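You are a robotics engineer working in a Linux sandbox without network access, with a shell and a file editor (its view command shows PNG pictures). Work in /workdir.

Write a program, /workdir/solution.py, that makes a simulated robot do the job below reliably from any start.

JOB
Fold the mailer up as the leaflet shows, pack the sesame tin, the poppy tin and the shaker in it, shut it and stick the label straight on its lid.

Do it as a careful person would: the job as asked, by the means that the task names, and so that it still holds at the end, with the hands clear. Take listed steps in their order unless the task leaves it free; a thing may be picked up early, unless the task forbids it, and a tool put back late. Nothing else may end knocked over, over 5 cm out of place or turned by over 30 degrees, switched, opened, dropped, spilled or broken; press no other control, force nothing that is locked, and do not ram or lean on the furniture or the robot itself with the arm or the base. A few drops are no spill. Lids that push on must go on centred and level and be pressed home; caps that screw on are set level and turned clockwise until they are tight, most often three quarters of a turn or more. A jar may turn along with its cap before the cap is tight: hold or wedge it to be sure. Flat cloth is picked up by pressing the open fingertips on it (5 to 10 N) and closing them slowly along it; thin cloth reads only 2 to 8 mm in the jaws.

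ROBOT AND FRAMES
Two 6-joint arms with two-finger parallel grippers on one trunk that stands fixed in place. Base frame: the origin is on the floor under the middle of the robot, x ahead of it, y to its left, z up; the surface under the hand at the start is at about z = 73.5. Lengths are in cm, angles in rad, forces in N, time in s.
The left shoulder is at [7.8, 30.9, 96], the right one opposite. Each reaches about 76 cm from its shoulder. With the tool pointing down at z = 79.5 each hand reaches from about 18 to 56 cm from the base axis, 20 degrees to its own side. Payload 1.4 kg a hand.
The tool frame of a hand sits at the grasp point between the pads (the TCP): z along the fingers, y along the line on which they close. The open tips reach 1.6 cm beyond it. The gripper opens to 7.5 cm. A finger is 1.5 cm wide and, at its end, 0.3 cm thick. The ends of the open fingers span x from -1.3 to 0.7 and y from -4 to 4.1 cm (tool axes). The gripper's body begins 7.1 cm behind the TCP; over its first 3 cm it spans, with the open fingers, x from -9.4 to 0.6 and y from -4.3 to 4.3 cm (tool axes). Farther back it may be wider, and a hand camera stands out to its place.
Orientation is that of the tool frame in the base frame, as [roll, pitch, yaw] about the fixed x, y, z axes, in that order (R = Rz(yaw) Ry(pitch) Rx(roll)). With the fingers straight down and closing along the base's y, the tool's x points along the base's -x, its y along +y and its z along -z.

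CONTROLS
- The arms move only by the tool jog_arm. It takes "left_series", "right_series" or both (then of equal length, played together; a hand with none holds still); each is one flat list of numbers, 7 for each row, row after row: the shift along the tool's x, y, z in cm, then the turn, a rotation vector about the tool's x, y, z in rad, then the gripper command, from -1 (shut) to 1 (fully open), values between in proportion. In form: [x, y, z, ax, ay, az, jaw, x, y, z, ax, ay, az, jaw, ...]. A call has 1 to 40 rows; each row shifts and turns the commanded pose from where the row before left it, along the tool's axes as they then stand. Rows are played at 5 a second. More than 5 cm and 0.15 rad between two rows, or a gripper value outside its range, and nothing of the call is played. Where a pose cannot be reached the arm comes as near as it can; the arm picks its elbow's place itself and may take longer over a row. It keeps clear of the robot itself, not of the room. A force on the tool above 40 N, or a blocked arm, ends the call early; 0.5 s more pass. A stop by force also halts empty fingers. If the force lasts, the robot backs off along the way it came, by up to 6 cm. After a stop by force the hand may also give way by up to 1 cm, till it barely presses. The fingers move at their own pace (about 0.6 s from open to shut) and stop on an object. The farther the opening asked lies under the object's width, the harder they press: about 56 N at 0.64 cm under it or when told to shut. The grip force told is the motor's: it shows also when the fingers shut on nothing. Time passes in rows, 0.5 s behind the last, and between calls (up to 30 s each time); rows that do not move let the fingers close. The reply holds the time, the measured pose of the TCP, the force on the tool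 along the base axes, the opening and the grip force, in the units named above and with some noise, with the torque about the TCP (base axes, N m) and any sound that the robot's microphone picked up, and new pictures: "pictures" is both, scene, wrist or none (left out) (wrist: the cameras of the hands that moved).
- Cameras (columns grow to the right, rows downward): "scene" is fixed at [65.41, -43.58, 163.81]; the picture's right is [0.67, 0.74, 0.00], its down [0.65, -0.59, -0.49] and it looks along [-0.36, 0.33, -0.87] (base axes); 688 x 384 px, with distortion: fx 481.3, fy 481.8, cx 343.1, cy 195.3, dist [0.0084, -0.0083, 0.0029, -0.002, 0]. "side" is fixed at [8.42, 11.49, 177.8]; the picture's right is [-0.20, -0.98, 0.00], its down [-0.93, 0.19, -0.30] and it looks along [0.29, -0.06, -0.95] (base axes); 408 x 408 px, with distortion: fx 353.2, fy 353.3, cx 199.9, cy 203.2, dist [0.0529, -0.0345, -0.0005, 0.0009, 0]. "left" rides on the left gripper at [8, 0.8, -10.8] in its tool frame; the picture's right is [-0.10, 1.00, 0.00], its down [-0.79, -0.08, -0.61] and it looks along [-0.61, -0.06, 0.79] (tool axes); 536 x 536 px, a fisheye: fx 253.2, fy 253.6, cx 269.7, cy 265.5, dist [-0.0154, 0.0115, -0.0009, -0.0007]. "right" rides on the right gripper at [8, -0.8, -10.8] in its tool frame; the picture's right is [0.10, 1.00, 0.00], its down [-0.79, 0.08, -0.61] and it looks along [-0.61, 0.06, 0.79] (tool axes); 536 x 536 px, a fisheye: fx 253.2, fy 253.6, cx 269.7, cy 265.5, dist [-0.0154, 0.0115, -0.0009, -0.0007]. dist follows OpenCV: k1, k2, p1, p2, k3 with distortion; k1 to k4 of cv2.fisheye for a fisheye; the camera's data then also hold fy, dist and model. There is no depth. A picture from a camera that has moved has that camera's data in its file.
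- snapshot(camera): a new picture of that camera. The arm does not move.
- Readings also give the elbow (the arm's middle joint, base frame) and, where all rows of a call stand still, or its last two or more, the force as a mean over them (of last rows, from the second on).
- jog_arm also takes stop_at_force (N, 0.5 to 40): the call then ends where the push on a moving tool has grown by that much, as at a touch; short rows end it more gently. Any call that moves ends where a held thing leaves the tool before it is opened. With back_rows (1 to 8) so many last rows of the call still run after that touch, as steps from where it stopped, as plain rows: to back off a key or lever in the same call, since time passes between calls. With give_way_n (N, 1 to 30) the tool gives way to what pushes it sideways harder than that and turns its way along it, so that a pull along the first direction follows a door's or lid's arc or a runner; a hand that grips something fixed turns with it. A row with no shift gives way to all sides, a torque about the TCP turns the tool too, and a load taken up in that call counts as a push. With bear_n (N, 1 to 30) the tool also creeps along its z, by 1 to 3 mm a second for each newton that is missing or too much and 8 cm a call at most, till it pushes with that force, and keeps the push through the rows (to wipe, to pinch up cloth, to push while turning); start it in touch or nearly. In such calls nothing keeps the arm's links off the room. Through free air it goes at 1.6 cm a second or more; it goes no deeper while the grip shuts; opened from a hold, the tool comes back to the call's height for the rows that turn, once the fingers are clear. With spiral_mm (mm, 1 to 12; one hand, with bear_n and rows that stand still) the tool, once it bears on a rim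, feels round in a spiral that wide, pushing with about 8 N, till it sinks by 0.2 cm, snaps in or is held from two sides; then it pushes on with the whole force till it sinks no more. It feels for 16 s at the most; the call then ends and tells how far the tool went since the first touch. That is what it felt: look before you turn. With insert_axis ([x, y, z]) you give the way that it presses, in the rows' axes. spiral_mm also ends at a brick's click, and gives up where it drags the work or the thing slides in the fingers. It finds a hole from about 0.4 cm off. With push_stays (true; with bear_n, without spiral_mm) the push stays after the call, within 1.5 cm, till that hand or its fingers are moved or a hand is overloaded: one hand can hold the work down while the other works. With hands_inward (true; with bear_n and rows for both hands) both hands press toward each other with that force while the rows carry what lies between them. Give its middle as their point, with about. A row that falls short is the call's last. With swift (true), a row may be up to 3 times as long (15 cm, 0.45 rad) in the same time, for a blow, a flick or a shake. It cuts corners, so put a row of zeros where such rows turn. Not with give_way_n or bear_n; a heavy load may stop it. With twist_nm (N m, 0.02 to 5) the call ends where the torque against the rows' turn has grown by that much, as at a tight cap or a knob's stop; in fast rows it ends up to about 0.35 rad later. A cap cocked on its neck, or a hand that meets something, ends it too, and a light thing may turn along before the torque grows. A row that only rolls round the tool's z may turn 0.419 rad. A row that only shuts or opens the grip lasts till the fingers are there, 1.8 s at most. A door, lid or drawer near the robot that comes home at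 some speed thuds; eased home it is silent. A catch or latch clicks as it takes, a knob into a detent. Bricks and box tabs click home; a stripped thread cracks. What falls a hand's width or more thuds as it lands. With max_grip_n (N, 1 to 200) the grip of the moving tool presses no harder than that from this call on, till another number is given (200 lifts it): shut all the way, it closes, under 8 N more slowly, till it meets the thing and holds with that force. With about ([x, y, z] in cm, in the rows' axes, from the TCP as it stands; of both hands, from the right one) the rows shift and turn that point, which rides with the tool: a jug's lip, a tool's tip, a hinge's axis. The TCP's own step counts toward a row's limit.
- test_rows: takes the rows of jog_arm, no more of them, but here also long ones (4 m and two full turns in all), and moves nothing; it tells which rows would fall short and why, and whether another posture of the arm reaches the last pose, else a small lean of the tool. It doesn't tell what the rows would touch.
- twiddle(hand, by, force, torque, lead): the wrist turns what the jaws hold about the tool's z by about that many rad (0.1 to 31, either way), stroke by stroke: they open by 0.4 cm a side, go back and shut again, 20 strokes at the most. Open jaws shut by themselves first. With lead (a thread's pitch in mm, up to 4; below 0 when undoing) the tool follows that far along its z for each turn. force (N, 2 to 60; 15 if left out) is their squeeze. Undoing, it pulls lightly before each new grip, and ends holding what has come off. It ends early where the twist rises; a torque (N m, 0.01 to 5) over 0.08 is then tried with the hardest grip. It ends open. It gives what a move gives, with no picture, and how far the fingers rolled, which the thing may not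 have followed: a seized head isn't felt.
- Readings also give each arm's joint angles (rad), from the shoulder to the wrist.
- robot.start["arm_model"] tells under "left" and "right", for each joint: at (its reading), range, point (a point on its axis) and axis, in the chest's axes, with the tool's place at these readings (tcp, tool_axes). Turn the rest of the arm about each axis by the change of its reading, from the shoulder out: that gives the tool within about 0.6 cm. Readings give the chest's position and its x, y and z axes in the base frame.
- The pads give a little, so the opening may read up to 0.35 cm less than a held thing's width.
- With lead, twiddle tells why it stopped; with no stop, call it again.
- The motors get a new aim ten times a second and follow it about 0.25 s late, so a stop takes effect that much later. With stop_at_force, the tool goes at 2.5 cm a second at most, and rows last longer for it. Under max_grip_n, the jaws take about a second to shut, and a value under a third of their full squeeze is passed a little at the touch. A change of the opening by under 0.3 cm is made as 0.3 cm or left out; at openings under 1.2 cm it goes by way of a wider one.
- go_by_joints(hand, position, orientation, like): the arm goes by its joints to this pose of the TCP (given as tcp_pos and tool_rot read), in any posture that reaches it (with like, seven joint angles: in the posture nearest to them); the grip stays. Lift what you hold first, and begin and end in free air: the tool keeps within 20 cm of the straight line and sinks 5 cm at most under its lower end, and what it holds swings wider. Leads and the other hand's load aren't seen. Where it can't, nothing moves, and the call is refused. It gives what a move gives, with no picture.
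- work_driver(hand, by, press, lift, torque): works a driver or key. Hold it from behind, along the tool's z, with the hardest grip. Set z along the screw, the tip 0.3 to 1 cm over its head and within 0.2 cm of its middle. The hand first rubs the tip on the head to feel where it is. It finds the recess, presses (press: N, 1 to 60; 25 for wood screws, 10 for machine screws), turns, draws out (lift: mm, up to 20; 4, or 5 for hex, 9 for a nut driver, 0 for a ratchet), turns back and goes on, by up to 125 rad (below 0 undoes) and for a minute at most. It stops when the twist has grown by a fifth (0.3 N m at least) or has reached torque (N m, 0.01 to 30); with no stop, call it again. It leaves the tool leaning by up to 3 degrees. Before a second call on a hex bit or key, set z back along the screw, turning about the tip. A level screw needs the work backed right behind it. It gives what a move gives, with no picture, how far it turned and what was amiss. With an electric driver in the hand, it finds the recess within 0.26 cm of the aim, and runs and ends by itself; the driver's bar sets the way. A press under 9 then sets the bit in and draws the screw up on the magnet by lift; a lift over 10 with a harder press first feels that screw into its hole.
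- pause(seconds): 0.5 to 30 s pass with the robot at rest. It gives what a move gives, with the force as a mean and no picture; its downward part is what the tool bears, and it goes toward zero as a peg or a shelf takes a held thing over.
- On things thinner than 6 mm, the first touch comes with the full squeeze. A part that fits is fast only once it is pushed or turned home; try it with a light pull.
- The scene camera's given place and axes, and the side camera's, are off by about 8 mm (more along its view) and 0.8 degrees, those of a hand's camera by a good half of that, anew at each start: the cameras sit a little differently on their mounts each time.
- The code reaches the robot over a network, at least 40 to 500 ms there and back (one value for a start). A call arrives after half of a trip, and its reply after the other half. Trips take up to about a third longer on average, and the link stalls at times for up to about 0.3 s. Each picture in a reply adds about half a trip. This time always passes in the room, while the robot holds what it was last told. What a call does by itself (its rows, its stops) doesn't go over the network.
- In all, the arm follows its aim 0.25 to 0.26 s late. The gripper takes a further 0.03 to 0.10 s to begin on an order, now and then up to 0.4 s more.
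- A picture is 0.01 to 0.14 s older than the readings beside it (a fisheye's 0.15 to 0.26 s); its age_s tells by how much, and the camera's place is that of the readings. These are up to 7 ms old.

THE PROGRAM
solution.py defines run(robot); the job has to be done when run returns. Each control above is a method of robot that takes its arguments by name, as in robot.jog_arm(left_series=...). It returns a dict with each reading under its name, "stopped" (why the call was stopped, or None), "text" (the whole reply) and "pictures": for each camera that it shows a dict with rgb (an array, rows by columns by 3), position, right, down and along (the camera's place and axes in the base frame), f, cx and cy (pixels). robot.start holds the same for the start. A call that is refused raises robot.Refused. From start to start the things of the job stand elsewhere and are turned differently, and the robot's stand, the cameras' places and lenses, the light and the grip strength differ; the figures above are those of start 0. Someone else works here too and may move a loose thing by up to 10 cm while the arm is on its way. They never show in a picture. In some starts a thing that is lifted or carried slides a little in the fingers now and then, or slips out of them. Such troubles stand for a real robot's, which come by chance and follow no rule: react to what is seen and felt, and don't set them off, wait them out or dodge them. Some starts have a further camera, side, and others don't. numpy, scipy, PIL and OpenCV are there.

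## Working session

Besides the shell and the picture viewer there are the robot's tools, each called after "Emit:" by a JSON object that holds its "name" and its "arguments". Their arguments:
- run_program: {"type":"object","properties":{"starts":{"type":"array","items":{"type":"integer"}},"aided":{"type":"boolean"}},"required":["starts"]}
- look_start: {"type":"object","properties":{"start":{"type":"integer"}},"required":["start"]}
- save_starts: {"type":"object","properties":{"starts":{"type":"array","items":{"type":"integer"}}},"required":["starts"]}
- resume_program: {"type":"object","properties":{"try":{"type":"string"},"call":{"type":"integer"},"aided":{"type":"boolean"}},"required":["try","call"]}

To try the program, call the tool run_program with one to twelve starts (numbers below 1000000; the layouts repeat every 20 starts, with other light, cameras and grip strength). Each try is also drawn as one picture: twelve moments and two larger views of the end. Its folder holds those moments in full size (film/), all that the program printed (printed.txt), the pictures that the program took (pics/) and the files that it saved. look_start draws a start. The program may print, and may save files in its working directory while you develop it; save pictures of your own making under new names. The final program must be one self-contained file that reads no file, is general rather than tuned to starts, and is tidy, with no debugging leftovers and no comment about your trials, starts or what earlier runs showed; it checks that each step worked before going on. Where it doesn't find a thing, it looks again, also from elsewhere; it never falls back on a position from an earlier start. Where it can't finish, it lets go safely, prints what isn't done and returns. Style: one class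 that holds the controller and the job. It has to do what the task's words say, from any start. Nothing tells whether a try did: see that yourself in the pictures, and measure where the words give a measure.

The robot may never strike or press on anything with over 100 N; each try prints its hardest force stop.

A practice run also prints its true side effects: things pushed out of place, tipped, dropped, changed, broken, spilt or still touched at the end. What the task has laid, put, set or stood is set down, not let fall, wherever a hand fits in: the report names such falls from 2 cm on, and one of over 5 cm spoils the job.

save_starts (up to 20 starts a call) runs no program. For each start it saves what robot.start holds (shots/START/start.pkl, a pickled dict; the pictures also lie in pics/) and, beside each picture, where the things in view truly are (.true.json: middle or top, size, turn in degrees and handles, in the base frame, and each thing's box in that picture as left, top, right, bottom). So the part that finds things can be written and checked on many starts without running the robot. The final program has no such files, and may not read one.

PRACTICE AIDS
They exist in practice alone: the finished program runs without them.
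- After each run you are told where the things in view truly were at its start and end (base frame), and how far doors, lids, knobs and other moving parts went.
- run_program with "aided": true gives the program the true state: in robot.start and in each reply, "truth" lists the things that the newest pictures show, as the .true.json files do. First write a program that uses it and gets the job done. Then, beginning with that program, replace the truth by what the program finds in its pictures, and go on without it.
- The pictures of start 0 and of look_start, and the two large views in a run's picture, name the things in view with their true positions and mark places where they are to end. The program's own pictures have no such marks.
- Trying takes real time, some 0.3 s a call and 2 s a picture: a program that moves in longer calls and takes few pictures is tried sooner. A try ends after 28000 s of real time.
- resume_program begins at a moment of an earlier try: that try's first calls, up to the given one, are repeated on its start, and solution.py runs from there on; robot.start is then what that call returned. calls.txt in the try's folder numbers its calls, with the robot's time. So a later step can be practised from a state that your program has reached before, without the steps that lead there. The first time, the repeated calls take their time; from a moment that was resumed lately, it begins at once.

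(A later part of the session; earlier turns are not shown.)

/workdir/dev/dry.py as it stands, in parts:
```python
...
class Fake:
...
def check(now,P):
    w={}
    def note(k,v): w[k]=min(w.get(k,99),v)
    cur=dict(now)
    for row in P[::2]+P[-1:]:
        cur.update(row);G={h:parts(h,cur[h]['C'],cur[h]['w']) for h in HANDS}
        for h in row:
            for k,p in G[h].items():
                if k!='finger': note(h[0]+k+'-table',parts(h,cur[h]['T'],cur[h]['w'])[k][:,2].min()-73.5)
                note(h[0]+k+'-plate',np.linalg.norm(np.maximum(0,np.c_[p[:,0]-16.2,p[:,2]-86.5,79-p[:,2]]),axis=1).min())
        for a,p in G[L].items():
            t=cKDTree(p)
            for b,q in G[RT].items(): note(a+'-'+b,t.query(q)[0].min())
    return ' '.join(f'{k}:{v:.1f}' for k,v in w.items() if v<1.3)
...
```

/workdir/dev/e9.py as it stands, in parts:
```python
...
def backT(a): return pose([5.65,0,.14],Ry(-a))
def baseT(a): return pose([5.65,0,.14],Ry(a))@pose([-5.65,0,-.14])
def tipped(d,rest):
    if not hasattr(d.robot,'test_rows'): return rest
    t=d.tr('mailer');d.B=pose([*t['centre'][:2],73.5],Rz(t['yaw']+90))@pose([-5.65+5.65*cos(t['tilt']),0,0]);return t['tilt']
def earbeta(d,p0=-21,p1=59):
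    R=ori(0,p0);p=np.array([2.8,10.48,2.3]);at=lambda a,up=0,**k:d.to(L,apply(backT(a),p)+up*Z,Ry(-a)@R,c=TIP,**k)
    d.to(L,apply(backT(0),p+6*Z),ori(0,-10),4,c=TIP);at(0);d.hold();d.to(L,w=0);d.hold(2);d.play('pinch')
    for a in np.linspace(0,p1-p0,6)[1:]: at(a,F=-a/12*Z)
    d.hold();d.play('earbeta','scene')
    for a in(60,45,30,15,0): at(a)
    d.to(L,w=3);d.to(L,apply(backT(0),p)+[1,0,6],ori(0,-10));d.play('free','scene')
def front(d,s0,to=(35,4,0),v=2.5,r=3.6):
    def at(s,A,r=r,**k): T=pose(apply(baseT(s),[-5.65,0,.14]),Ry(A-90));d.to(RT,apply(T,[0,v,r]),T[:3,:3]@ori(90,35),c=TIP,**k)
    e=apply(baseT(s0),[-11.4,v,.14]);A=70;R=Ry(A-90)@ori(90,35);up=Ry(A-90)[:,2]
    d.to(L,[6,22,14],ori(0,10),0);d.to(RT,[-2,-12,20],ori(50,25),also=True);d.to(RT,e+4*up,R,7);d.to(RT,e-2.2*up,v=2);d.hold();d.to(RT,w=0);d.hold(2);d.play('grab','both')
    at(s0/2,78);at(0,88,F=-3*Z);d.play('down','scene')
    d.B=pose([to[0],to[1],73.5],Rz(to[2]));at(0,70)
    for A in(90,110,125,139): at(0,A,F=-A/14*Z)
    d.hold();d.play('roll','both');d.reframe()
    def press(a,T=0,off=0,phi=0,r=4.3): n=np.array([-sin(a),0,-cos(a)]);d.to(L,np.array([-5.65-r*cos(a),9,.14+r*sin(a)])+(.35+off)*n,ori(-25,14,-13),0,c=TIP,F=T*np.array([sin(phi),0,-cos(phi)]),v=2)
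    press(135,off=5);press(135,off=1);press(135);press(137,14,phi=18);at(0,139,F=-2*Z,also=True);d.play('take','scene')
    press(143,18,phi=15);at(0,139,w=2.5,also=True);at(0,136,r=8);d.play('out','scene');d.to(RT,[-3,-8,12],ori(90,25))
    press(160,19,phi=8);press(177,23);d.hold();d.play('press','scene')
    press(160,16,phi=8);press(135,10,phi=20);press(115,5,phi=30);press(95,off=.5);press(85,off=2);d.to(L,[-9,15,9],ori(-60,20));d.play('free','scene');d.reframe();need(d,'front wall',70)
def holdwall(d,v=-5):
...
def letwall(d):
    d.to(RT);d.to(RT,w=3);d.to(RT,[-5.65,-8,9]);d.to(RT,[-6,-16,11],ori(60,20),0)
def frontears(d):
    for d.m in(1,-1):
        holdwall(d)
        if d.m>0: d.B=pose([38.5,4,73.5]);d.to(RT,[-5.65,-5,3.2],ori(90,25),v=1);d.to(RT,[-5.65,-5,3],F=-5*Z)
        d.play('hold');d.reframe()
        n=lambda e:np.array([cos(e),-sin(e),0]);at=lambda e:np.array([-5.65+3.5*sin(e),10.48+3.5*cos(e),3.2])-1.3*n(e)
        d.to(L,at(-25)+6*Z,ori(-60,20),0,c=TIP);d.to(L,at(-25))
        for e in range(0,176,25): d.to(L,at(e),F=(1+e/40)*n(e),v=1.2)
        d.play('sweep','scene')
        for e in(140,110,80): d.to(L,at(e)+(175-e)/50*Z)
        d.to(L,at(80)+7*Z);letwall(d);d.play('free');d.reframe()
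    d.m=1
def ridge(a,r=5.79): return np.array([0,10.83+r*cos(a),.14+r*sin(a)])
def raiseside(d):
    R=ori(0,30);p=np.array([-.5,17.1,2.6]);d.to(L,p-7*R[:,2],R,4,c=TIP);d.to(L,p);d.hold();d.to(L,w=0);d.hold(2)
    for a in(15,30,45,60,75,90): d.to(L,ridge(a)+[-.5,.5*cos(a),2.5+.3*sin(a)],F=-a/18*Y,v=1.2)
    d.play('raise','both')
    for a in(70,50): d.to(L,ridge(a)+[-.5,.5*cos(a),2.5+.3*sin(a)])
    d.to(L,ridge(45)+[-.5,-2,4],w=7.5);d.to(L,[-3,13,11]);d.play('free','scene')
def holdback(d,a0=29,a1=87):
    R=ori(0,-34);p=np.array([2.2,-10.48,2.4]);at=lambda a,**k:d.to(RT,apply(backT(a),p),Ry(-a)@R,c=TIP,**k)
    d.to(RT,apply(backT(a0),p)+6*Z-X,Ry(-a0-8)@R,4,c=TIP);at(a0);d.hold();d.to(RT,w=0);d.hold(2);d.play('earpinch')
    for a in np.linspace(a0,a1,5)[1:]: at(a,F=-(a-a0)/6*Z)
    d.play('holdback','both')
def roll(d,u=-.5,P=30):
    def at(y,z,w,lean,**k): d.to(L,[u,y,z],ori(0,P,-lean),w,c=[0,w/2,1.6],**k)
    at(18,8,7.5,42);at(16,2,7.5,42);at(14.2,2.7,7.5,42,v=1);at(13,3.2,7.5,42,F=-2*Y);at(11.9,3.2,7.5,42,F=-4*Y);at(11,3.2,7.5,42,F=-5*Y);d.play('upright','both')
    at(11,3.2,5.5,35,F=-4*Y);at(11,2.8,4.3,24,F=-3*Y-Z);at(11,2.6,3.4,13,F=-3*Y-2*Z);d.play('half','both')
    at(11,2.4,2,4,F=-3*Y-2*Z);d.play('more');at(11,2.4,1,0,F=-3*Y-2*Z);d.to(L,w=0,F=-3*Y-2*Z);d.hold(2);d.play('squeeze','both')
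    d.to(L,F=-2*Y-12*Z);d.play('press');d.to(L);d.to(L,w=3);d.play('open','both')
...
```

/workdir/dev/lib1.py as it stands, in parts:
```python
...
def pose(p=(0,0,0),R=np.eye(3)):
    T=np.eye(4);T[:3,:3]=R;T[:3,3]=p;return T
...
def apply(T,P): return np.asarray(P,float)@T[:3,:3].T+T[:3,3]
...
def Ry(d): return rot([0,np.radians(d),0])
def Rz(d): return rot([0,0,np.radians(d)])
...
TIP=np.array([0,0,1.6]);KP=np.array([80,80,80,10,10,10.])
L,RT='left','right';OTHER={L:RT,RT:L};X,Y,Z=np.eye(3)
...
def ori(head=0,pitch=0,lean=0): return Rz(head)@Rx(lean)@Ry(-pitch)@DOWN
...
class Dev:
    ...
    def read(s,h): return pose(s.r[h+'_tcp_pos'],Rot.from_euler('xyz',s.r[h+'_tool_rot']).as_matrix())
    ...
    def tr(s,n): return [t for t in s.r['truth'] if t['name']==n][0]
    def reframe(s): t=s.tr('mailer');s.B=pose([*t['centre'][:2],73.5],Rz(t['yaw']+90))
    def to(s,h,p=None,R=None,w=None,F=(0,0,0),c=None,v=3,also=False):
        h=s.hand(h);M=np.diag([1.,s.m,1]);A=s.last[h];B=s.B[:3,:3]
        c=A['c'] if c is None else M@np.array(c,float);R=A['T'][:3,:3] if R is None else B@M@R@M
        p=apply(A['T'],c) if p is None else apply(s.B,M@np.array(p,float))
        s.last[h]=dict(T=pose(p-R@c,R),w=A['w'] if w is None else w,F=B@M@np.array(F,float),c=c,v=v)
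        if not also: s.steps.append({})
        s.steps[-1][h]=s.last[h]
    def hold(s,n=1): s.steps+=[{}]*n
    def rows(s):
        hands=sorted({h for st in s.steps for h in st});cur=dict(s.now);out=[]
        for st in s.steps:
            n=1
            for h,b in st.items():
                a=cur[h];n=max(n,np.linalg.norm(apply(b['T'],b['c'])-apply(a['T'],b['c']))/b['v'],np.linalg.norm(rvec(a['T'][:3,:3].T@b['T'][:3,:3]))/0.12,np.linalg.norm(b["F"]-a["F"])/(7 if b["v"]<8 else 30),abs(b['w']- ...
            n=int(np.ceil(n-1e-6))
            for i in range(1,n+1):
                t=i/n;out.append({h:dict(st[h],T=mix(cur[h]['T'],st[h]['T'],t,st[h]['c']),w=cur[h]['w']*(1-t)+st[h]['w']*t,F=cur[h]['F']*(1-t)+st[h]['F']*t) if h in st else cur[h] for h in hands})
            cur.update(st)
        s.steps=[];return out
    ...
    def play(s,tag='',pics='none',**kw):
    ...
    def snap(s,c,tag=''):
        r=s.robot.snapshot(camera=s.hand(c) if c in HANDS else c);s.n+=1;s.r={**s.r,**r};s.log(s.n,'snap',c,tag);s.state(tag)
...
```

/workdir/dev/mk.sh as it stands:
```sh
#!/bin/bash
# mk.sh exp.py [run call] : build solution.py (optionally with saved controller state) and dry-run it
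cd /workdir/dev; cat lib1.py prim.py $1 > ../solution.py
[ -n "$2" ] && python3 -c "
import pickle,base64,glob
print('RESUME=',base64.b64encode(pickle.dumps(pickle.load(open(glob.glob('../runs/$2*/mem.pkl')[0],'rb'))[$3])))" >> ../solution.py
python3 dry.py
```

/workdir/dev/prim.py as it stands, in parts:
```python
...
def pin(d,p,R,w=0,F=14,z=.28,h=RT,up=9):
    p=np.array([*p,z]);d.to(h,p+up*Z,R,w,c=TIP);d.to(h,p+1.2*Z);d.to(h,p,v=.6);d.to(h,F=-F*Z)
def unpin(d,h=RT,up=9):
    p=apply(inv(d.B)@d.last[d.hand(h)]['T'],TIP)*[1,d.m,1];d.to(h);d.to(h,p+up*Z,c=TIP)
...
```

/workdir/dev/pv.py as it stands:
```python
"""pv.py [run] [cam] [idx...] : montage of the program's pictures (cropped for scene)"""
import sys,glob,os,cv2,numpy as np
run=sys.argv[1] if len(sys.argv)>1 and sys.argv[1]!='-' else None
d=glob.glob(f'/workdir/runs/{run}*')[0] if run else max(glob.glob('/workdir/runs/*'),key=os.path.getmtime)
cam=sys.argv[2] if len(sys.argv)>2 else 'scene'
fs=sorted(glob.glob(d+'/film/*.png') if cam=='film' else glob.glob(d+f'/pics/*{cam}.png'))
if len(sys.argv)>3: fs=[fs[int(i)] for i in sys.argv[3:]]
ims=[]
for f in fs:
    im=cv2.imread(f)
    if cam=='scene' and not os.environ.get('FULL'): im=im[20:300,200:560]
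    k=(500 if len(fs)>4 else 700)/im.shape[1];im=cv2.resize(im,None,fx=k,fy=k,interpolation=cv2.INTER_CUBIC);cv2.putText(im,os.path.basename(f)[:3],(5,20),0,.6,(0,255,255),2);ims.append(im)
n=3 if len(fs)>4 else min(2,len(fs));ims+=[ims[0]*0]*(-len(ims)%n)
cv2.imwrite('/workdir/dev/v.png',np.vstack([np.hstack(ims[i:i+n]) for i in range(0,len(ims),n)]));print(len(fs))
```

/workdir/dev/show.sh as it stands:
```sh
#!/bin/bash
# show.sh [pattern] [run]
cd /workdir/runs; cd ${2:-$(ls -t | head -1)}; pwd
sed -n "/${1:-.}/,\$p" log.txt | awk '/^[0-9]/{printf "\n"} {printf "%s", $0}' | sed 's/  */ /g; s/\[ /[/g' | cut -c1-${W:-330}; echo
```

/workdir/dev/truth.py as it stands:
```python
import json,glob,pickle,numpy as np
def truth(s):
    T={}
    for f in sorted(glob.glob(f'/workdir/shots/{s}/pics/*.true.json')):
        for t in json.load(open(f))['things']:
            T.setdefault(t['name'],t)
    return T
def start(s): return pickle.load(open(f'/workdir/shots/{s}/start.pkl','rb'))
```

View /workdir/dev/v.png

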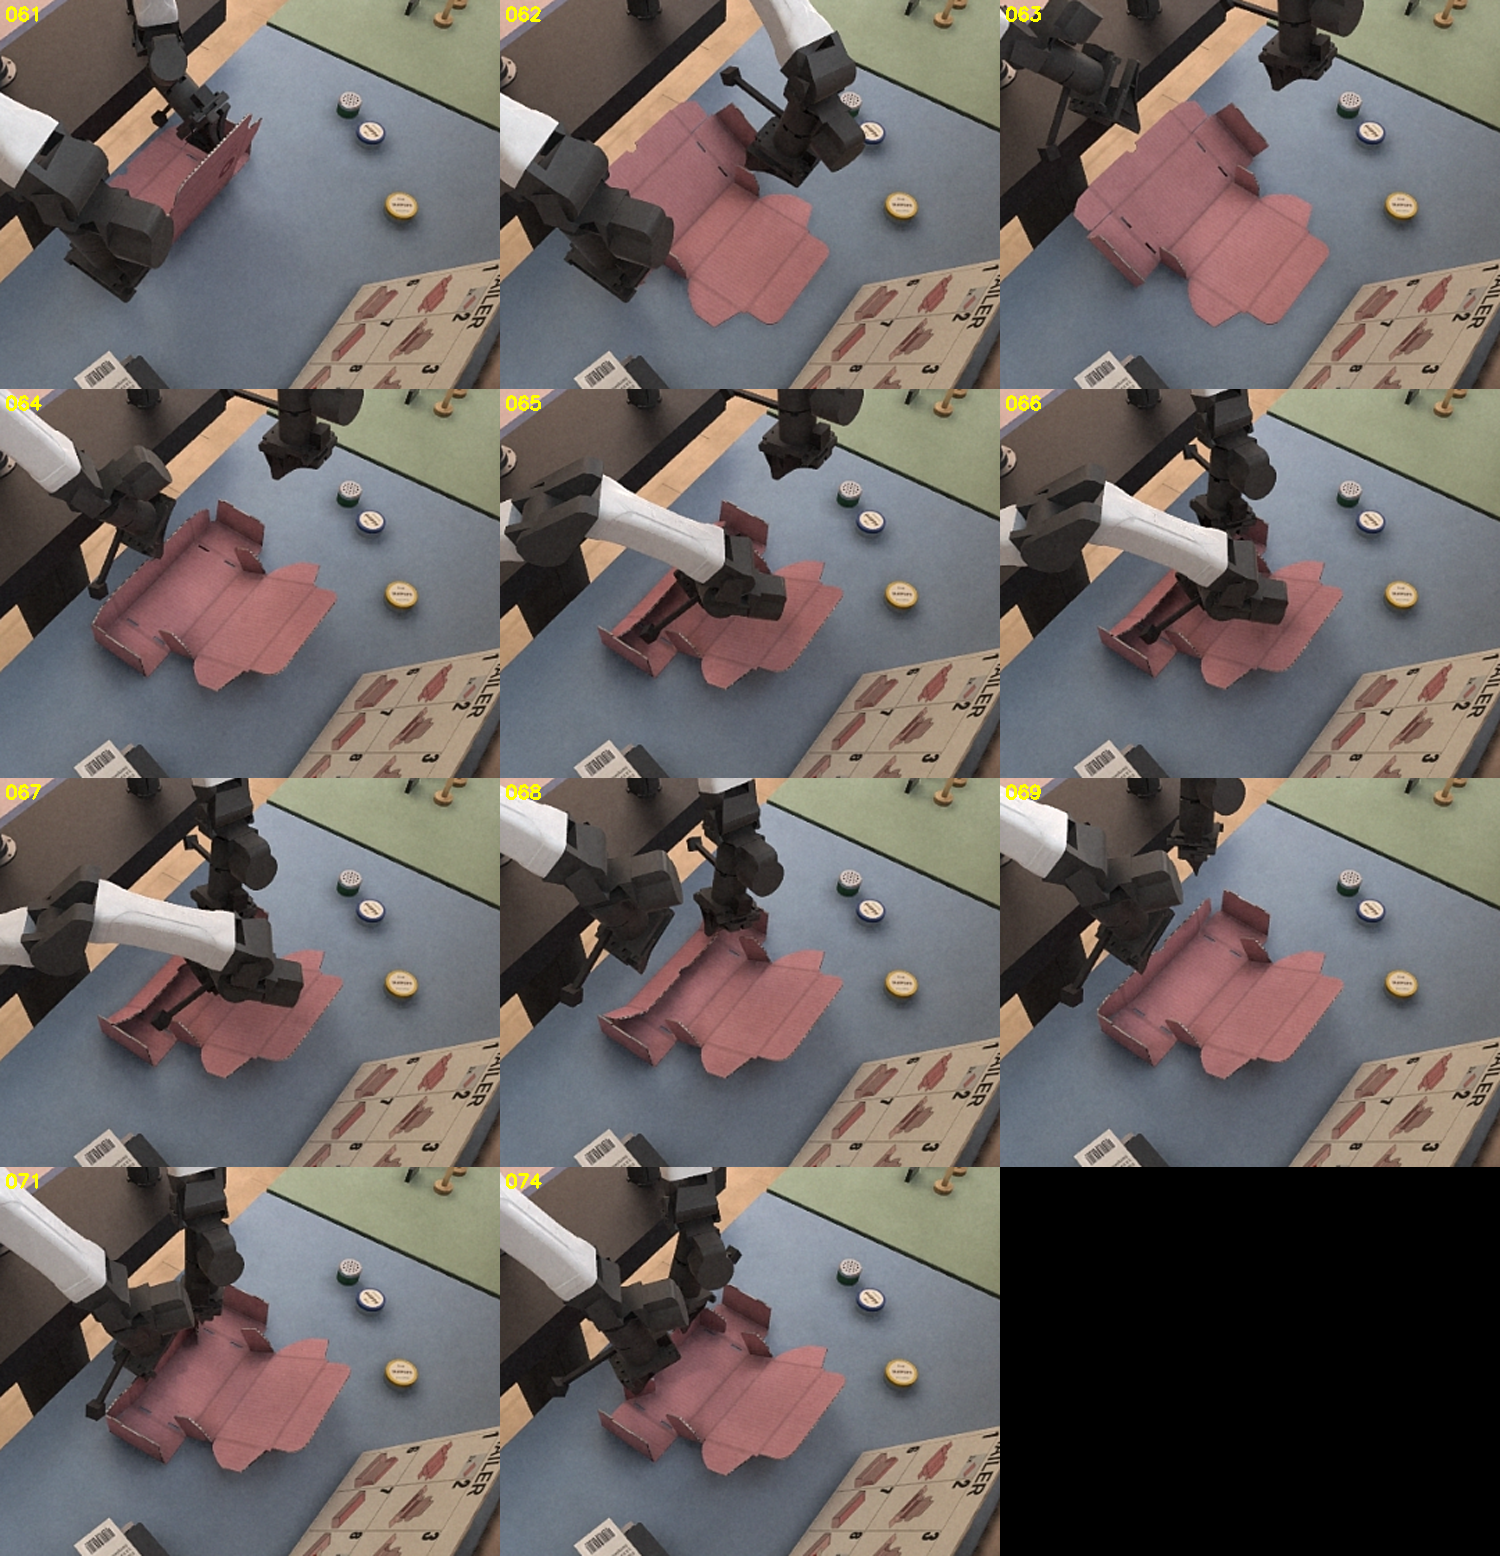

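```bash
cd /workdir/dev; python3 - <<'E'
s=open('e9.py').read()
s=s[:s.index('def job')]
s=s.replace("d.to(RT,w=3);d.to(RT,[-5.65,-8,9]);d.to(RT,[-6,-16,11],ori(60,20),0)","d.to(RT,w=3);d.hold(3);d.to(RT,[-5.65,-8,9]);d.to(RT,[-4,-18,12],ori(40,15))")
s=s.replace("d.to(L,ridge(45)+[-.5,-2,4],w=7.5)","d.to(L,w=4);d.hold(3);d.to(L,ridge(45)+[-.5,-2,4],w=7.5)")
s+='''def creep(d):
    R=ori(0,-34);p=np.array([2.2,-10.48,2.4]);at=lambda a,**k:d.to(RT,apply(backT(a),p),Ry(-a)@R,c=TIP,**k)
    holdback(d,30);a=38
    for k in range(3):
        if k==1: d.hold(38);d.play();d.hold(38);d.play()
        if k==2:
            for i in range(3): at(a);at(87,F=-8*Z)
            d.play('cycles')
        at(a+3);d.to(RT,w=2);d.hold(4);d.play('rest','scene');a=d.tr('mailer back wall')['now'] if any(t['name']=='mailer back wall' for t in d.r['truth']) else a
        if k<2: at(a);d.to(RT,w=0);d.hold(2);at((a+87)/2,F=-4*Z);at(87,F=-8*Z);d.play('again')
    d.to(RT,[1,-10,11],ori(0,20));d.play();d.reframe();return a
def job(d):
    d.m=-1;d.to(L,[-2,9,4]);d.to(L,[-2,12,5]);d.to(L,[-2,16,11]);letwall(d);d.m=1;d.play('free');d.reframe()
    a=creep(d)
    pin(d,(0,-1),ori(0,20,12),F=16);d.play('pin');d.reframe();raiseside(d);unpin(d);d.play();d.reframe()
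    holdback(d,a);d.reframe();roll(d)
'''
open('e10.py','w').write(s)
s=open('dry.py').read()
s=s.replace("        for a,p in G[L].items():","                if k!='cam': note(h[0]+k+'-mast',np.linalg.norm(np.maximum(0,np.c_[p[:,0]-13.1,abs(p[:,1])-8]),axis=1).min())\n        for a,p in G[L].items():")
open('dry.py','w').write(s)
E
./mk.sh e10.py 030 52
```

```text
Traceback (most recent call last):
  File "/workdir/dev/dry.py", line 62, in <module>
    f=Fake(int(sys.argv[1]) if len(sys.argv)>1 else 16);m.run(f);print('calls',f.n,'time',round(f.r['time']));os.system('grep LIMIT log.txt')
                                                        ~~~~~^^^
  File "/workdir/solution.py", line 122, in run
    try: job(d)
         ~~~^^^
  File "/workdir/solution.py", line 259, in job
    a=creep(d)
  File "/workdir/solution.py", line 250, in creep
    if k==1: d.hold(38);d.play();d.hold(38);d.play()
                        ~~~~~~^^
  File "/workdir/dev/dry.py", line 57, in p2
    r=play(s,tag,*a,**k)
  File "/workdir/solution.py", line 94, in play
    s.r=s.robot.jog_arm(**a,pictures=pics if k+40>=len(P) else 'none',**kw,**({'swift':True} if big>1 else {}));s.n+=1
        ~~~~~~~~~~~~~~~^^^^^^^^^^^^^^^^^^^^^^^^^^^^^^^^^^^^^^^^^^^^^^^^^^^^^^^^^^^^^^^^^^^^^^^^^^^^^^^^^^^^^^^^
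  File "/workdir/dev/dry.py", line 25, in jog_arm
    rows={h:np.reshape(k[h+'_series'],(-1,7)) for h in HANDS if h+'_series' in k};n=len(next(iter(rows.values())));s.n+=1
                                                                                        ~~~~^^^^^^^^^^^^^^^^^^^^^
StopIteration
```

Emit:
{"name": "resume_program", "arguments": {"try": "030_start16", "call": 52, "aided": true}}

```text
start 16: the program crashed; ended at 207 s after 6 calls; force stops 1, the hardest at 40 N; side effects: gift box right back ear is still touched; picture: runs/031_start16/film.png
truly, at the start (base frame, cm): mailer middle [28.3, -1.7, 73.6], turned -89.0 degrees; sesame tin middle [66.3, 25.2, 74.7], turned -146.0 degrees; mailer inside top [28.7, -1.7, 73.8], turned -89.0 degrees; poppy tin middle [54.9, 18.0, 74.7], turned -46.0 degrees; shaker middle [45.6, 27.9, 75.2], turned 151.0 degrees; label middle [48.3, -29.9, 81.0], turned -102.0 degrees; mailer left inner wall middle [27.8, 18.5, 73.6], turned to 0.0 degrees (shut 90.0, open 0.0); mailer left wall top middle [27.9, 15.3, 73.6], turned to 0.0 degrees (shut 90.0, open 0.0); mailer left back ear middle [36.4, 11.5, 73.6], turned to 0.0 degrees (shut 90.0, open 0.0); mailer left outer wall middle [28.0, 12.1, 73.6], turned to 0.0 degrees (shut 90.0, open 0.0); mailer left lid wing middle [45.0, 10.5, 73.6], turned to 0.0 degrees (shut 90.0, open 0.0); mailer right outer wall middle [28.6, -15.4, 73.6], turned to 0.0 degrees (shut 90.0, open 0.0); mailer right front ear middle [20.2, -14.9, 73.6], turned to -0.0 degrees (shut 90.0, open 0.0); mailer front wall middle [19.8, -1.9, 73.6], turned to -0.0 degrees (shut 90.0, open 0.0); mailer right wall top middle [28.7, -18.7, 73.6], turned to 0.0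 degrees (shut 90.0, open 0.0); mailer left front ear middle [19.6, 11.1, 73.6], turned to -0.0 degrees (shut 90.0, open 0.0)
truly, at the end (base frame, cm): mailer middle [32.7, 9.0, 73.7], turned -96.0 degrees; sesame tin middle [66.3, 25.2, 74.7], turned -146.0 degrees; mailer inside top [33.1, 8.9, 73.8], turned -96.0 degrees; poppy tin middle [54.1, 37.3, 74.7], turned -22.0 degrees; shaker middle [47.3, 41.2, 75.2], turned 170.0 degrees; label middle [48.3, -29.9, 81.0], turned -102.0 degrees; mailer right back ear middle [36.9, -2.0, 77.4], turned to 90.2 degrees (shut 90.0, open 0.0); mailer right outer wall middle [31.3, -4.7, 73.7], turned to 1.0 degrees (shut 90.0, open 0.0); mailer right front ear middle [27.9, -1.6, 76.8], turned to 76.7 degrees (shut 90.0, open 0.0); mailer right inner wall middle [31.0, -7.8, 77.3], turned to 11.1 degrees (shut 90.0, open 0.0); mailer right wall top middle [31.0, -7.6, 74.1], turned to 75.9 degrees (shut 90.0, open 0.0); mailer left front ear middle [30.1, 20.5, 76.8], turned to 74.1 degrees (shut 90.0, open 0.0); mailer back wall middle [40.1, 8.2, 76.0], turned to 53.7 degrees (shut 90.0, open 0.0); mailer right lid wing middle [43.8, -4.0, 82.9], turned to 0.2 degrees (shut 90.0, open 0.0); mailer left inner wall middle [34.5, 26.3, 76.6], turned to 78.7 degrees (shut 90.0, open 0.0); mailer left back ear middle [39.0, 18.9, 77.4], turned to 88.6 degrees (shut 90.0, open 0.0)
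truly, parts that move: mailer left inner wall turns from 90 (shut) to 0 (open) degrees: 0 at the start, 0 to 79 on the way, 78.7 at the end; mailer left wall top turns from 90 (shut) to 0 (open) degrees: 0 at the start, 0 to 8.3 on the way, 8.3 at the end; mailer left back ear turns from 90 (shut) to 0 (open) degrees: 0 at the start, 0 to 89.7 on the way, 88.6 at the end; mailer left outer wall turns from 90 (shut) to 0 (open) degrees: 0 at the start, 0 to 0.6 on the way, 0.1 at the end; mailer left lid wing turns from 90 (shut) to 0 (open) degrees: 0 at the start, 0 to 0.1 on the way, 0.1 at the end; mailer right outer wall turns from 90 (shut) to 0 (open) degrees: 0 at the start, 0 to 1 on the way, 1 at the end; mailer right front ear turns from 90 (shut) to 0 (open) degrees: -0 at the start, -26.9 to 147.1 on the way, 76.7 at the end; mailer front wall turns from 90 (shut) to 0 (open) degrees: -0 at the start, -0 to 149.2 on the way, 80.5 at the end
Traceback (most recent call last):
  File "solution.py", line 122, in run
    try: job(d)
         ~~~^^^
  File "solution.py", line 259, in job
    a=creep(d)
  File "solution.py", line 250, in creep
    if k==1: d.hold(38);d.play();d.hold(38);d.play()
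                        ~~~~~~^^
  File "solution.py", line 94, in play
    s.r=s.robot.jog_arm(**a,pictures=pics if k+40>=len(P) else 'none',**kw,**({'swift':True} if big>1 else {}));s.n+=1
        ~~~~~~~~~~~~~~~^^^^^^^^^^^^^^^^^^^^^^^^^^^^^^^^^^^^^^^^^^^^^^^^^^^^^^^^^^^^^^^^^^^^^^^^^^^^^^^^^^^^^^^^
Refused: give rows for one hand, or as many for the one as for the other
```

```bash
cd /workdir/dev; ./show.sh; python3 pv.py - scene
```

```text
/workdir/runs/031_start16

53 free t 192 l [-4. 18.1 12.1] e [-0. 0.1 0.1] F [1 0 -1] w 3.0 r [-2.4 -16.1 10.8] e [-0.4 -0.1 -0.2] F [-1 -1 0] w 0.0 FW=80 LFE=74 M=[33.6,9.5,76.4]-6/29 RFE=77
54 earpinch t 197 r [6. -10.8 2.8] e [-0.4 -0.3 -0.5] F [2 1 1] w 0.2 BW=29 M=[33.5,8.9,76.4]-6/29 RBE=91
55 holdback t 200 r [3.1 -10.5 2.5] e [-0.2 -0. 0. ] F [0 1 12] w 0.2 BW=58 M=[32.7,8.9,73.7]-6/0 RBE=90 ROW=1
56 rest t 203 r [5.2 -10.9 2.9] e [-0.5 -0.4 -0.5] F [0 -1 1] w 2.0 BW=33 M=[33.7,8.9,76.8]-6/33 RBE=89
57 again t 206 r [3. -10.4 2.4] e [-0.3 0. -0. ] F [3 -1 11] w 0.2 BW=54 M=[32.7,9.0,73.7]-6/0 RBE=90

3
```

View /workdir/dev/v.png

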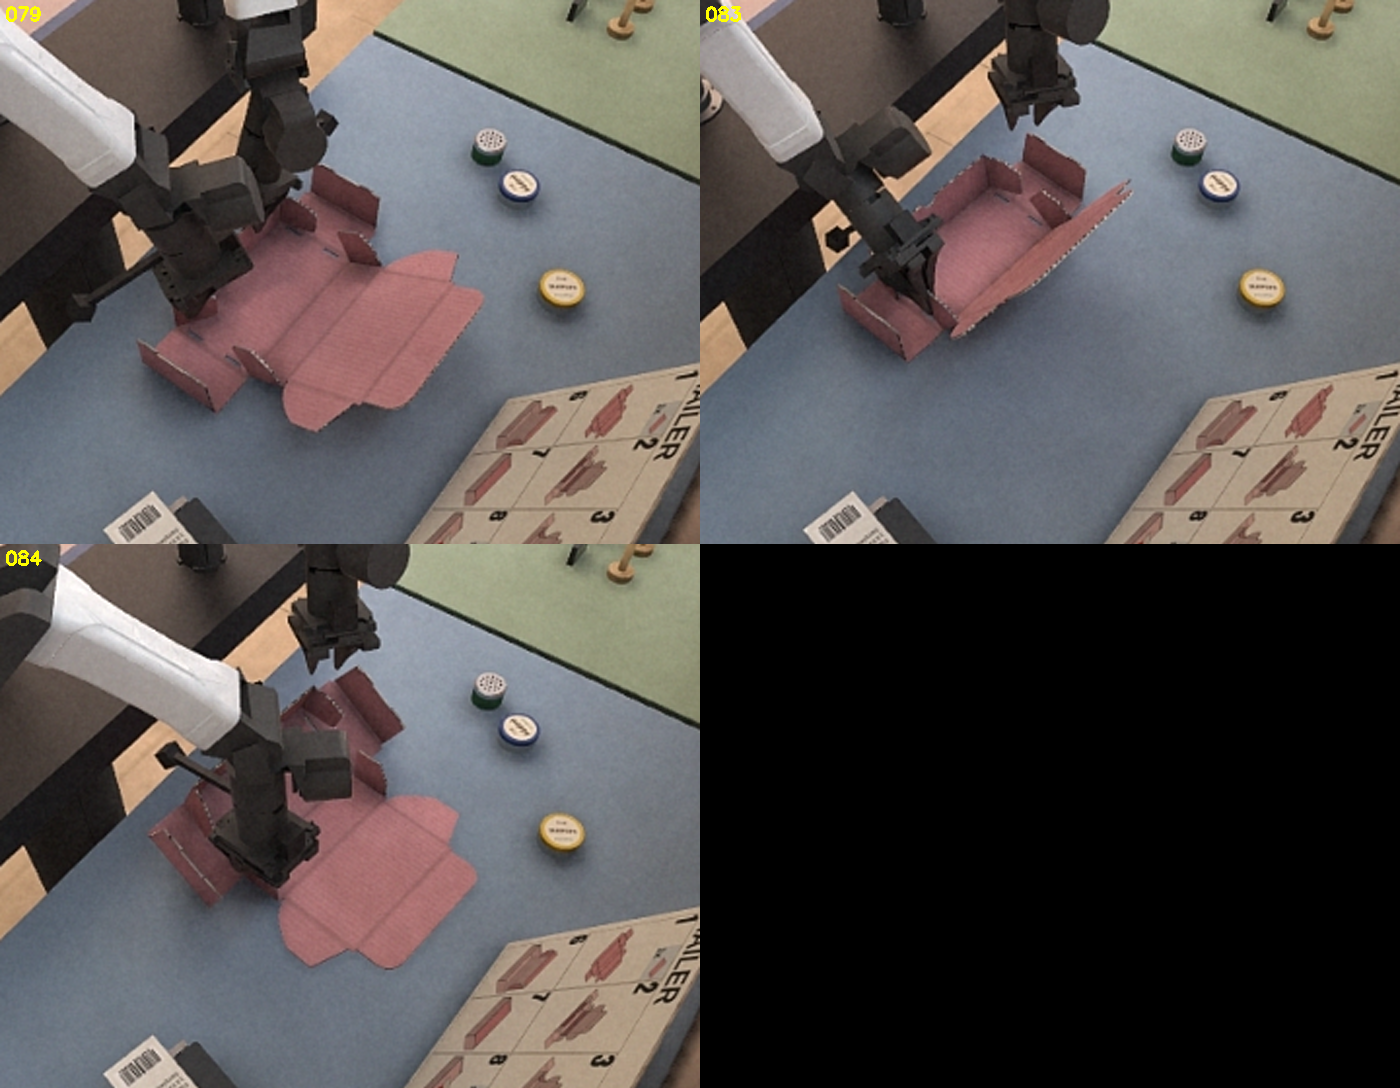

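```bash
cd /workdir/runs; ls 031_start16/film 030_start16/film; python3 -c "
import cv2,glob,numpy as np
fs=sorted(glob.glob('031_start16/film/*.png'));print(cv2.imread(fs[0]).shape)
ims=[cv2.imread(f) for f in fs[:4]]
cv2.imwrite('../dev/v.png',np.vstack([np.hstack(ims[:2]),np.hstack(ims[2:4])]))"
```

```text
030_start16/film:
00_126s.png
01_136s.png
02_140s.png
03_149s.png
04_151s.png
05_155s.png
06_158s.png
07_159s.png
08_162s.png
09_174s.png
10_187s.png
11_195s.png

031_start16/film:
00_126s.png
01_136s.png
02_145s.png
03_155s.png
04_165s.png
05_174s.png
06_174s.png
07_187s.png
08_197s.png
09_200s.png
10_203s.png
11_207s.png
(400, 640, 3)
```

View /workdir/dev/v.png

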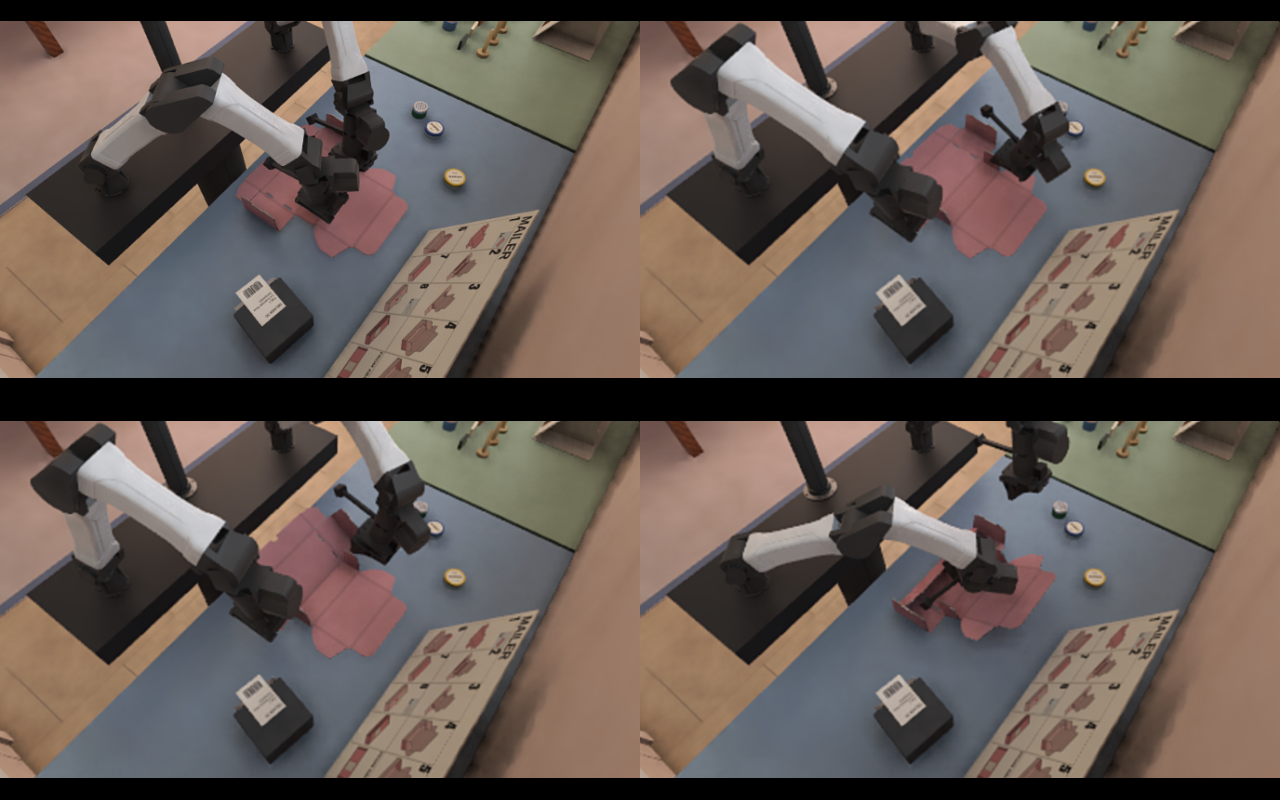

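```bash
cd /workdir/dev; python3 - <<'E'
s=open('e10.py').read()
s=s[:s.index('def creep')]
s=s.replace("d.hold();d.play('earbeta','scene')","d.hold(22);d.play('earbeta')").replace("A=70;","A=76;").replace("d.to(RT,e+4*up,R,7)","d.to(RT,e+3*up,R,6)").replace("at(s0/2,78)","at(s0/2,82)")
s=s.replace("press(160,19,phi=8);press(177,23);d.hold();d.play('press','scene')","press(152,24,phi=10);d.hold(12);d.play('press')").replace("press(160,16,phi=8);","")
s=s.replace("d.play('take','scene')","d.play('take')").replace("d.play('out','scene')","d.play('out')").replace("d.play('down','scene')","d.play('down')").replace("d.play('sweep','scene')","d.hold(10);d.play('sweep')").replace("at(0,136,r=8)","at(0,132,r=7.5)")
s+='''def job(d):
    d.to(RT,[6,-22,14]);earbeta(d);front(d,tipped(d,45));frontears(d)
    pin(d,(0,-1),ori(0,20,12),F=16);d.play('pin','scene');d.reframe();raiseside(d);unpin(d);d.play();d.reframe()
    holdback(d,d.ang.get('BW',44));d.reframe();roll(d)
'''
open('e11.py','w').write(s)
s=open('lib1.py').read()
s=s.replace("for st in s.steps for h in st});cur","for st in s.steps for h in st}) or [L];cur")
open('lib1.py','w').write(s)
E
./mk.sh e11.py 029 36
```

```text
57 earpinch t 90  LIMIT right [0.4 1.6 0.2 1.9 1.4 0.3]
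58 holdback t 93  LIMIT right [0.4 1.6 0.2 1.8 1.4 0.4]
38 earbeta lcam-table:0.9 lcam-plate:0.2
39 free lcam-plate:0.9
40 grab rwrist-mast:0.6
42 roll rwrist-mast:1.3
43 take finger-finger:1.0 finger-body:0.5 body-body:1.1
44 out finger-finger:0.5 body-finger:0.1 body-body:1.0
45 press body-finger:0.4
46 free lcam-plate:0.0
51 sweep body-body:0.8
calls 28 time 104
```

Emit:
{"name": "resume_program", "arguments": {"try": "029_start16", "call": 36, "aided": true}}

```text
start 16: the program ran to its end; ended at 167 s after 9 calls; force stops 1, the hardest at 40 N; side effects: none; picture: runs/032_start16/film.png
truly, at the start (base frame, cm): mailer middle [28.3, -1.7, 73.6], turned -89.0 degrees; sesame tin middle [66.3, 25.2, 74.7], turned -146.0 degrees; mailer inside top [28.7, -1.7, 73.8], turned -89.0 degrees; poppy tin middle [54.9, 18.0, 74.7], turned -46.0 degrees; shaker middle [45.6, 27.9, 75.2], turned 151.0 degrees; label middle [48.3, -29.9, 81.0], turned -102.0 degrees; mailer left inner wall middle [27.8, 18.5, 73.6], turned to 0.0 degrees (shut 90.0, open 0.0); mailer left wall top middle [27.9, 15.3, 73.6], turned to 0.0 degrees (shut 90.0, open 0.0); mailer left back ear middle [36.4, 11.5, 73.6], turned to 0.0 degrees (shut 90.0, open 0.0); mailer left outer wall middle [28.0, 12.1, 73.6], turned to 0.0 degrees (shut 90.0, open 0.0); mailer left lid wing middle [45.0, 10.5, 73.6], turned to 0.0 degrees (shut 90.0, open 0.0); mailer right outer wall middle [28.6, -15.4, 73.6], turned to 0.0 degrees (shut 90.0, open 0.0); mailer right front ear middle [20.2, -14.9, 73.6], turned to -0.0 degrees (shut 90.0, open 0.0); mailer front wall middle [19.8, -1.9, 73.6], turned to -0.0 degrees (shut 90.0, open 0.0); mailer right wall top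 middle [28.7, -18.7, 73.6], turned to 0.0 degrees (shut 90.0, open 0.0); mailer left front ear middle [19.6, 11.1, 73.6], turned to -0.0 degrees (shut 90.0, open 0.0)
truly, at the end (base frame, cm): mailer middle [46.7, 2.7, 73.6], turned -83.0 degrees; sesame tin middle [66.3, 25.2, 74.7], turned -146.0 degrees; mailer inside top [47.1, 2.8, 73.8], turned -83.0 degrees; poppy tin middle [54.1, 37.3, 74.7], turned -22.0 degrees; shaker middle [47.3, 41.2, 75.2], turned 170.0 degrees; label middle [48.3, -29.9, 81.0], turned -102.0 degrees; mailer left outer wall middle [45.0, 16.4, 73.7], turned to 0.0 degrees (shut 90.0, open 0.0); mailer left front ear middle [36.7, 14.6, 73.7], turned to 0.2 degrees (shut 90.0, open 0.0); mailer left wall top middle [44.6, 19.6, 73.7], turned to 8.3 degrees (shut 90.0, open 0.0); mailer left inner wall middle [44.5, 20.0, 76.6], turned to 78.9 degrees (shut 90.0, open 0.0); mailer left back ear middle [51.6, 13.9, 77.3], turned to 89.0 degrees (shut 90.0, open 0.0); mailer front wall middle [38.2, 1.7, 73.7], turned to 0.8 degrees (shut 90.0, open 0.0); mailer right inner wall middle [48.7, -14.1, 77.2], turned to 11.2 degrees (shut 90.0, open 0.0); mailer right back ear middle [54.2, -7.0, 77.3], turned to 89.0 degrees (shut 90.0, open 0.0); mailer right outer wall middle [48.4, -10.9, 73.7], turned to 0.1 degrees (shut 90.0, open 0.0); mailer right front ear middle [39.9, -11.2, 73.7], turned to 0.3 degrees (shut 90.0, open 0.0)
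truly, parts that move: mailer left inner wall turns from 90 (shut) to 0 (open) degrees: 0 at the start, 0 to 79 on the way, 78.9 at the end; mailer left wall top turns from 90 (shut) to 0 (open) degrees: 0 at the start, 0 to 8.3 on the way, 8.3 at the end; mailer left back ear turns from 90 (shut) to 0 (open) degrees: 0 at the start, 0 to 89.9 on the way, 89 at the end; mailer left outer wall turns from 90 (shut) to 0 (open) degrees: 0 at the start, 0 to 0.3 on the way, 0 at the end; mailer left lid wing turns from 90 (shut) to 0 (open) degrees: 0 at the start, 0 to 0.1 on the way, 0.1 at the end; mailer right outer wall turns from 90 (shut) to 0 (open) degrees: 0 at the start, 0 to 0.5 on the way, 0.1 at the end; mailer right front ear turns from 90 (shut) to 0 (open) degrees: -0 at the start, -0 to 0.3 on the way, 0.3 at the end; mailer front wall turns from 90 (shut) to 0 (open) degrees: -0 at the start, -0 to 0.8 on the way, 0.8 at the end
```

```bash
cd /workdir/dev; ./show.sh; python3 pv.py - scene
```

```text
/workdir/runs/032_start16

37 pinch t 134 l [8.3 10.4 2.5] e [-0.1 -0. 0.1] F [4 -2 1] w 0.2 r [5.7 -22.1 13.8] e [-0.3 -0.1 -0.2] F [2 1 -1] w 3.0 LBE=90 M=[33.1,3.1,73.7]-1/0
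38 earbeta t 142 l [3.5 10. 3.6] e [-0.4 -0.4 0.3] F [0 1 10] w 0.2 BW=80 LBE=87 M=[32.8,3.3,73.7]0/0
39 free t 147 l [9.1 10.5 8.4] e [-0.3 0.1 -0. ] F [9 -4 0] w 3.0 BW=38 LBE=89 M=[34.4,3.2,77.2]-1/38
40 grab t 154 l [5.7 21.9 13.8] e [-0.3 -0.1 -0.2] F [2 1 0] w 0.0 r [-7.4 1.9 8.1] e [-0.1 -0.6 -0.4] F [0 -2 0] w 0.0 BW=35 M=[37.0,3.1,77.0]-5/35
41 down t 156 r [-6.6 0.8 2.6] e [-0.8 -1.7 -1.1] F [-6 -4 2] w 0.0 M=[38.5,2.5,75.4]0/17
42 roll t 160 r [-4.9 -0.1 0.5] e [-1.9 -2.6 -2. ] F [-14 -8 9] w 0.0 BW=39 M=[46.7,2.7,73.7]7/0
43 take t 163 right hand SHORT: row 13 (row 13: joint 4 at its end (1 is at the shoulder); short by 1.1 LIMIT right [0.5 1.6 0.2 1.9 0.7 -1.2] l [-2.4 9.9 2.1] e [0.3 0.9 -1.3] F [-1 0 1] w 0.0 r [-12.4 3.6 2.1] e [-9.4 1.1 -0.4] F [1 1 -1] w 0.0 
44 out t 164 right hand SHORT: row 1 (row 1: joint 4 at its end (1 is at the shoulder); short by 0.8 cm LIMIT right [0.5 1.6 0.2 1.9 0.7 -1.2] l [-2.4 10. 1.7] e [0. 1. -1.3] F [-2 0 1] w 0.0 r [-12.3 3.5 2.2] e [-11.7 1. -3.6] F [1 1 0] w 0.6 
45 press t 167 stopped in row 11 (left hand): the force on the tool passed its limit at 40 N (the reading l [-3.2 10.6 0.5] e [-1.2 1.6 -2. ] F [1 0 0] w 0.0 r [-3.1 -7.9 11.8] e [-0.1 0.1 -0.2] F [0 0 1] w 2.5 FW=1 M=[46.7,2.7,73.6]7/0

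3
```

View /workdir/dev/v.png

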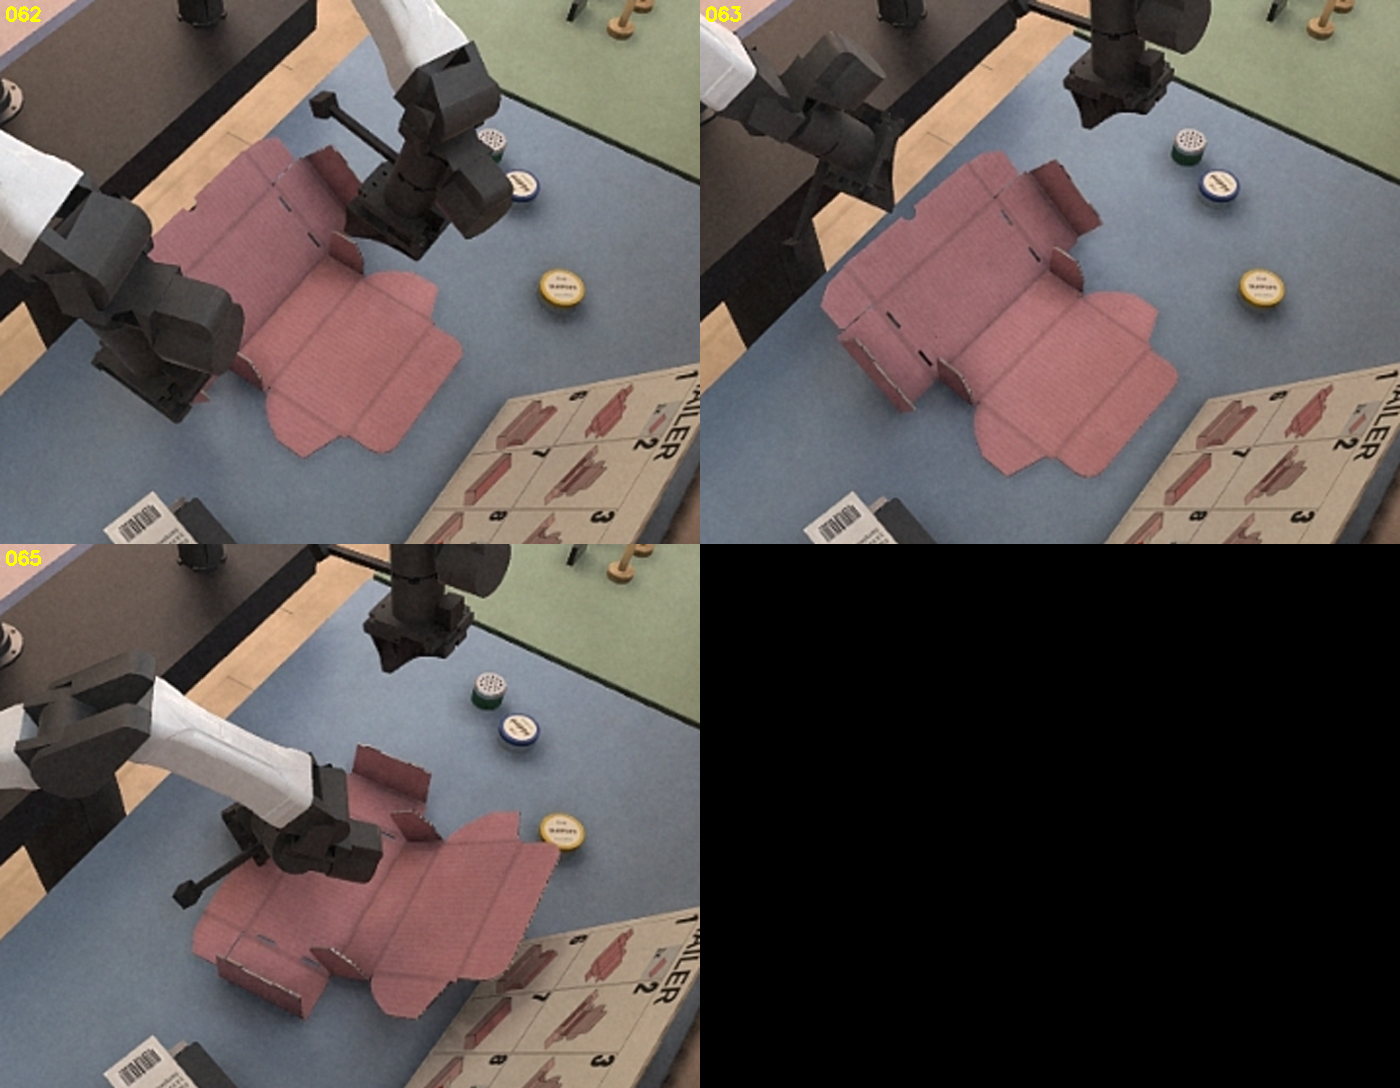

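```bash
cd /workdir/dev; python3 - <<'E'
s=open('e11.py').read()
s=s.replace("    d.to(L,w=3);d.to(L,apply(backT(0),p)+[1,0,6],ori(0,-10));d.play('free','scene')","    at(0,F=-2*Z);d.play('free','scene')")
a=s.index("    e=apply(baseT(s0)");b=s.index("    d.B=pose([to[0],to[1],73.5],Rz(to[2]));at(0,70)")
s=s[:a]+'''    e=lambda s:apply(baseT(s),[-11.4,v,.14]);R=ori(90,35);c=[0,3,1.6]
    d.to(RT,[-4,-14,18],ori(60,25),6,c=c);d.to(RT,e(s0)+[-1.2,0,2.5],R);d.to(RT,e(s0)+[-1.2,0,-2.2],v=2)
    for s in(s0,50,60,72): d.to(RT,e(s)-2.2*Z,v=1.2)
    d.play('pushed','scene');d.to(RT,e(72)-2.3*Z+.3*X,w=0,c=TIP);d.hold(3);d.play('grab')
    if d.r['right_width']<.1 and hasattr(d.robot,'test_rows'): d.snap('scene');raise Stop
    d.to(L,w=3);d.hold(3);d.to(L,[10,11,9],ori(0,-8));d.to(L,[9,24,14],ori(0,10));at(85,95,F=-7*Z+2*X);at(97,105,F=-10*Z+4*X);d.hold(20);d.play('over','scene')
    at(70,88);at(45,85);at(22,85);at(0,88,F=-3*Z);d.play('down')
'''+s[b:]
s=s.replace("d.ang.get('BW',44)","max(35,d.ang.get('BW',44))")
open('e11.py','w').write(s)
E
./mk.sh e11.py 029 36
```

```text
38 earbeta lcam-table:0.9 lcam-plate:0.2
39 free lcam-plate:0.9
44 roll rwrist-mast:1.3
45 take finger-finger:1.0 finger-body:0.5 body-body:1.1
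46 out finger-finger:0.5 body-finger:0.1 body-body:1.0
47 press body-finger:0.4
48 free lcam-plate:0.0
53 sweep body-body:0.8
calls 30 time 114
```

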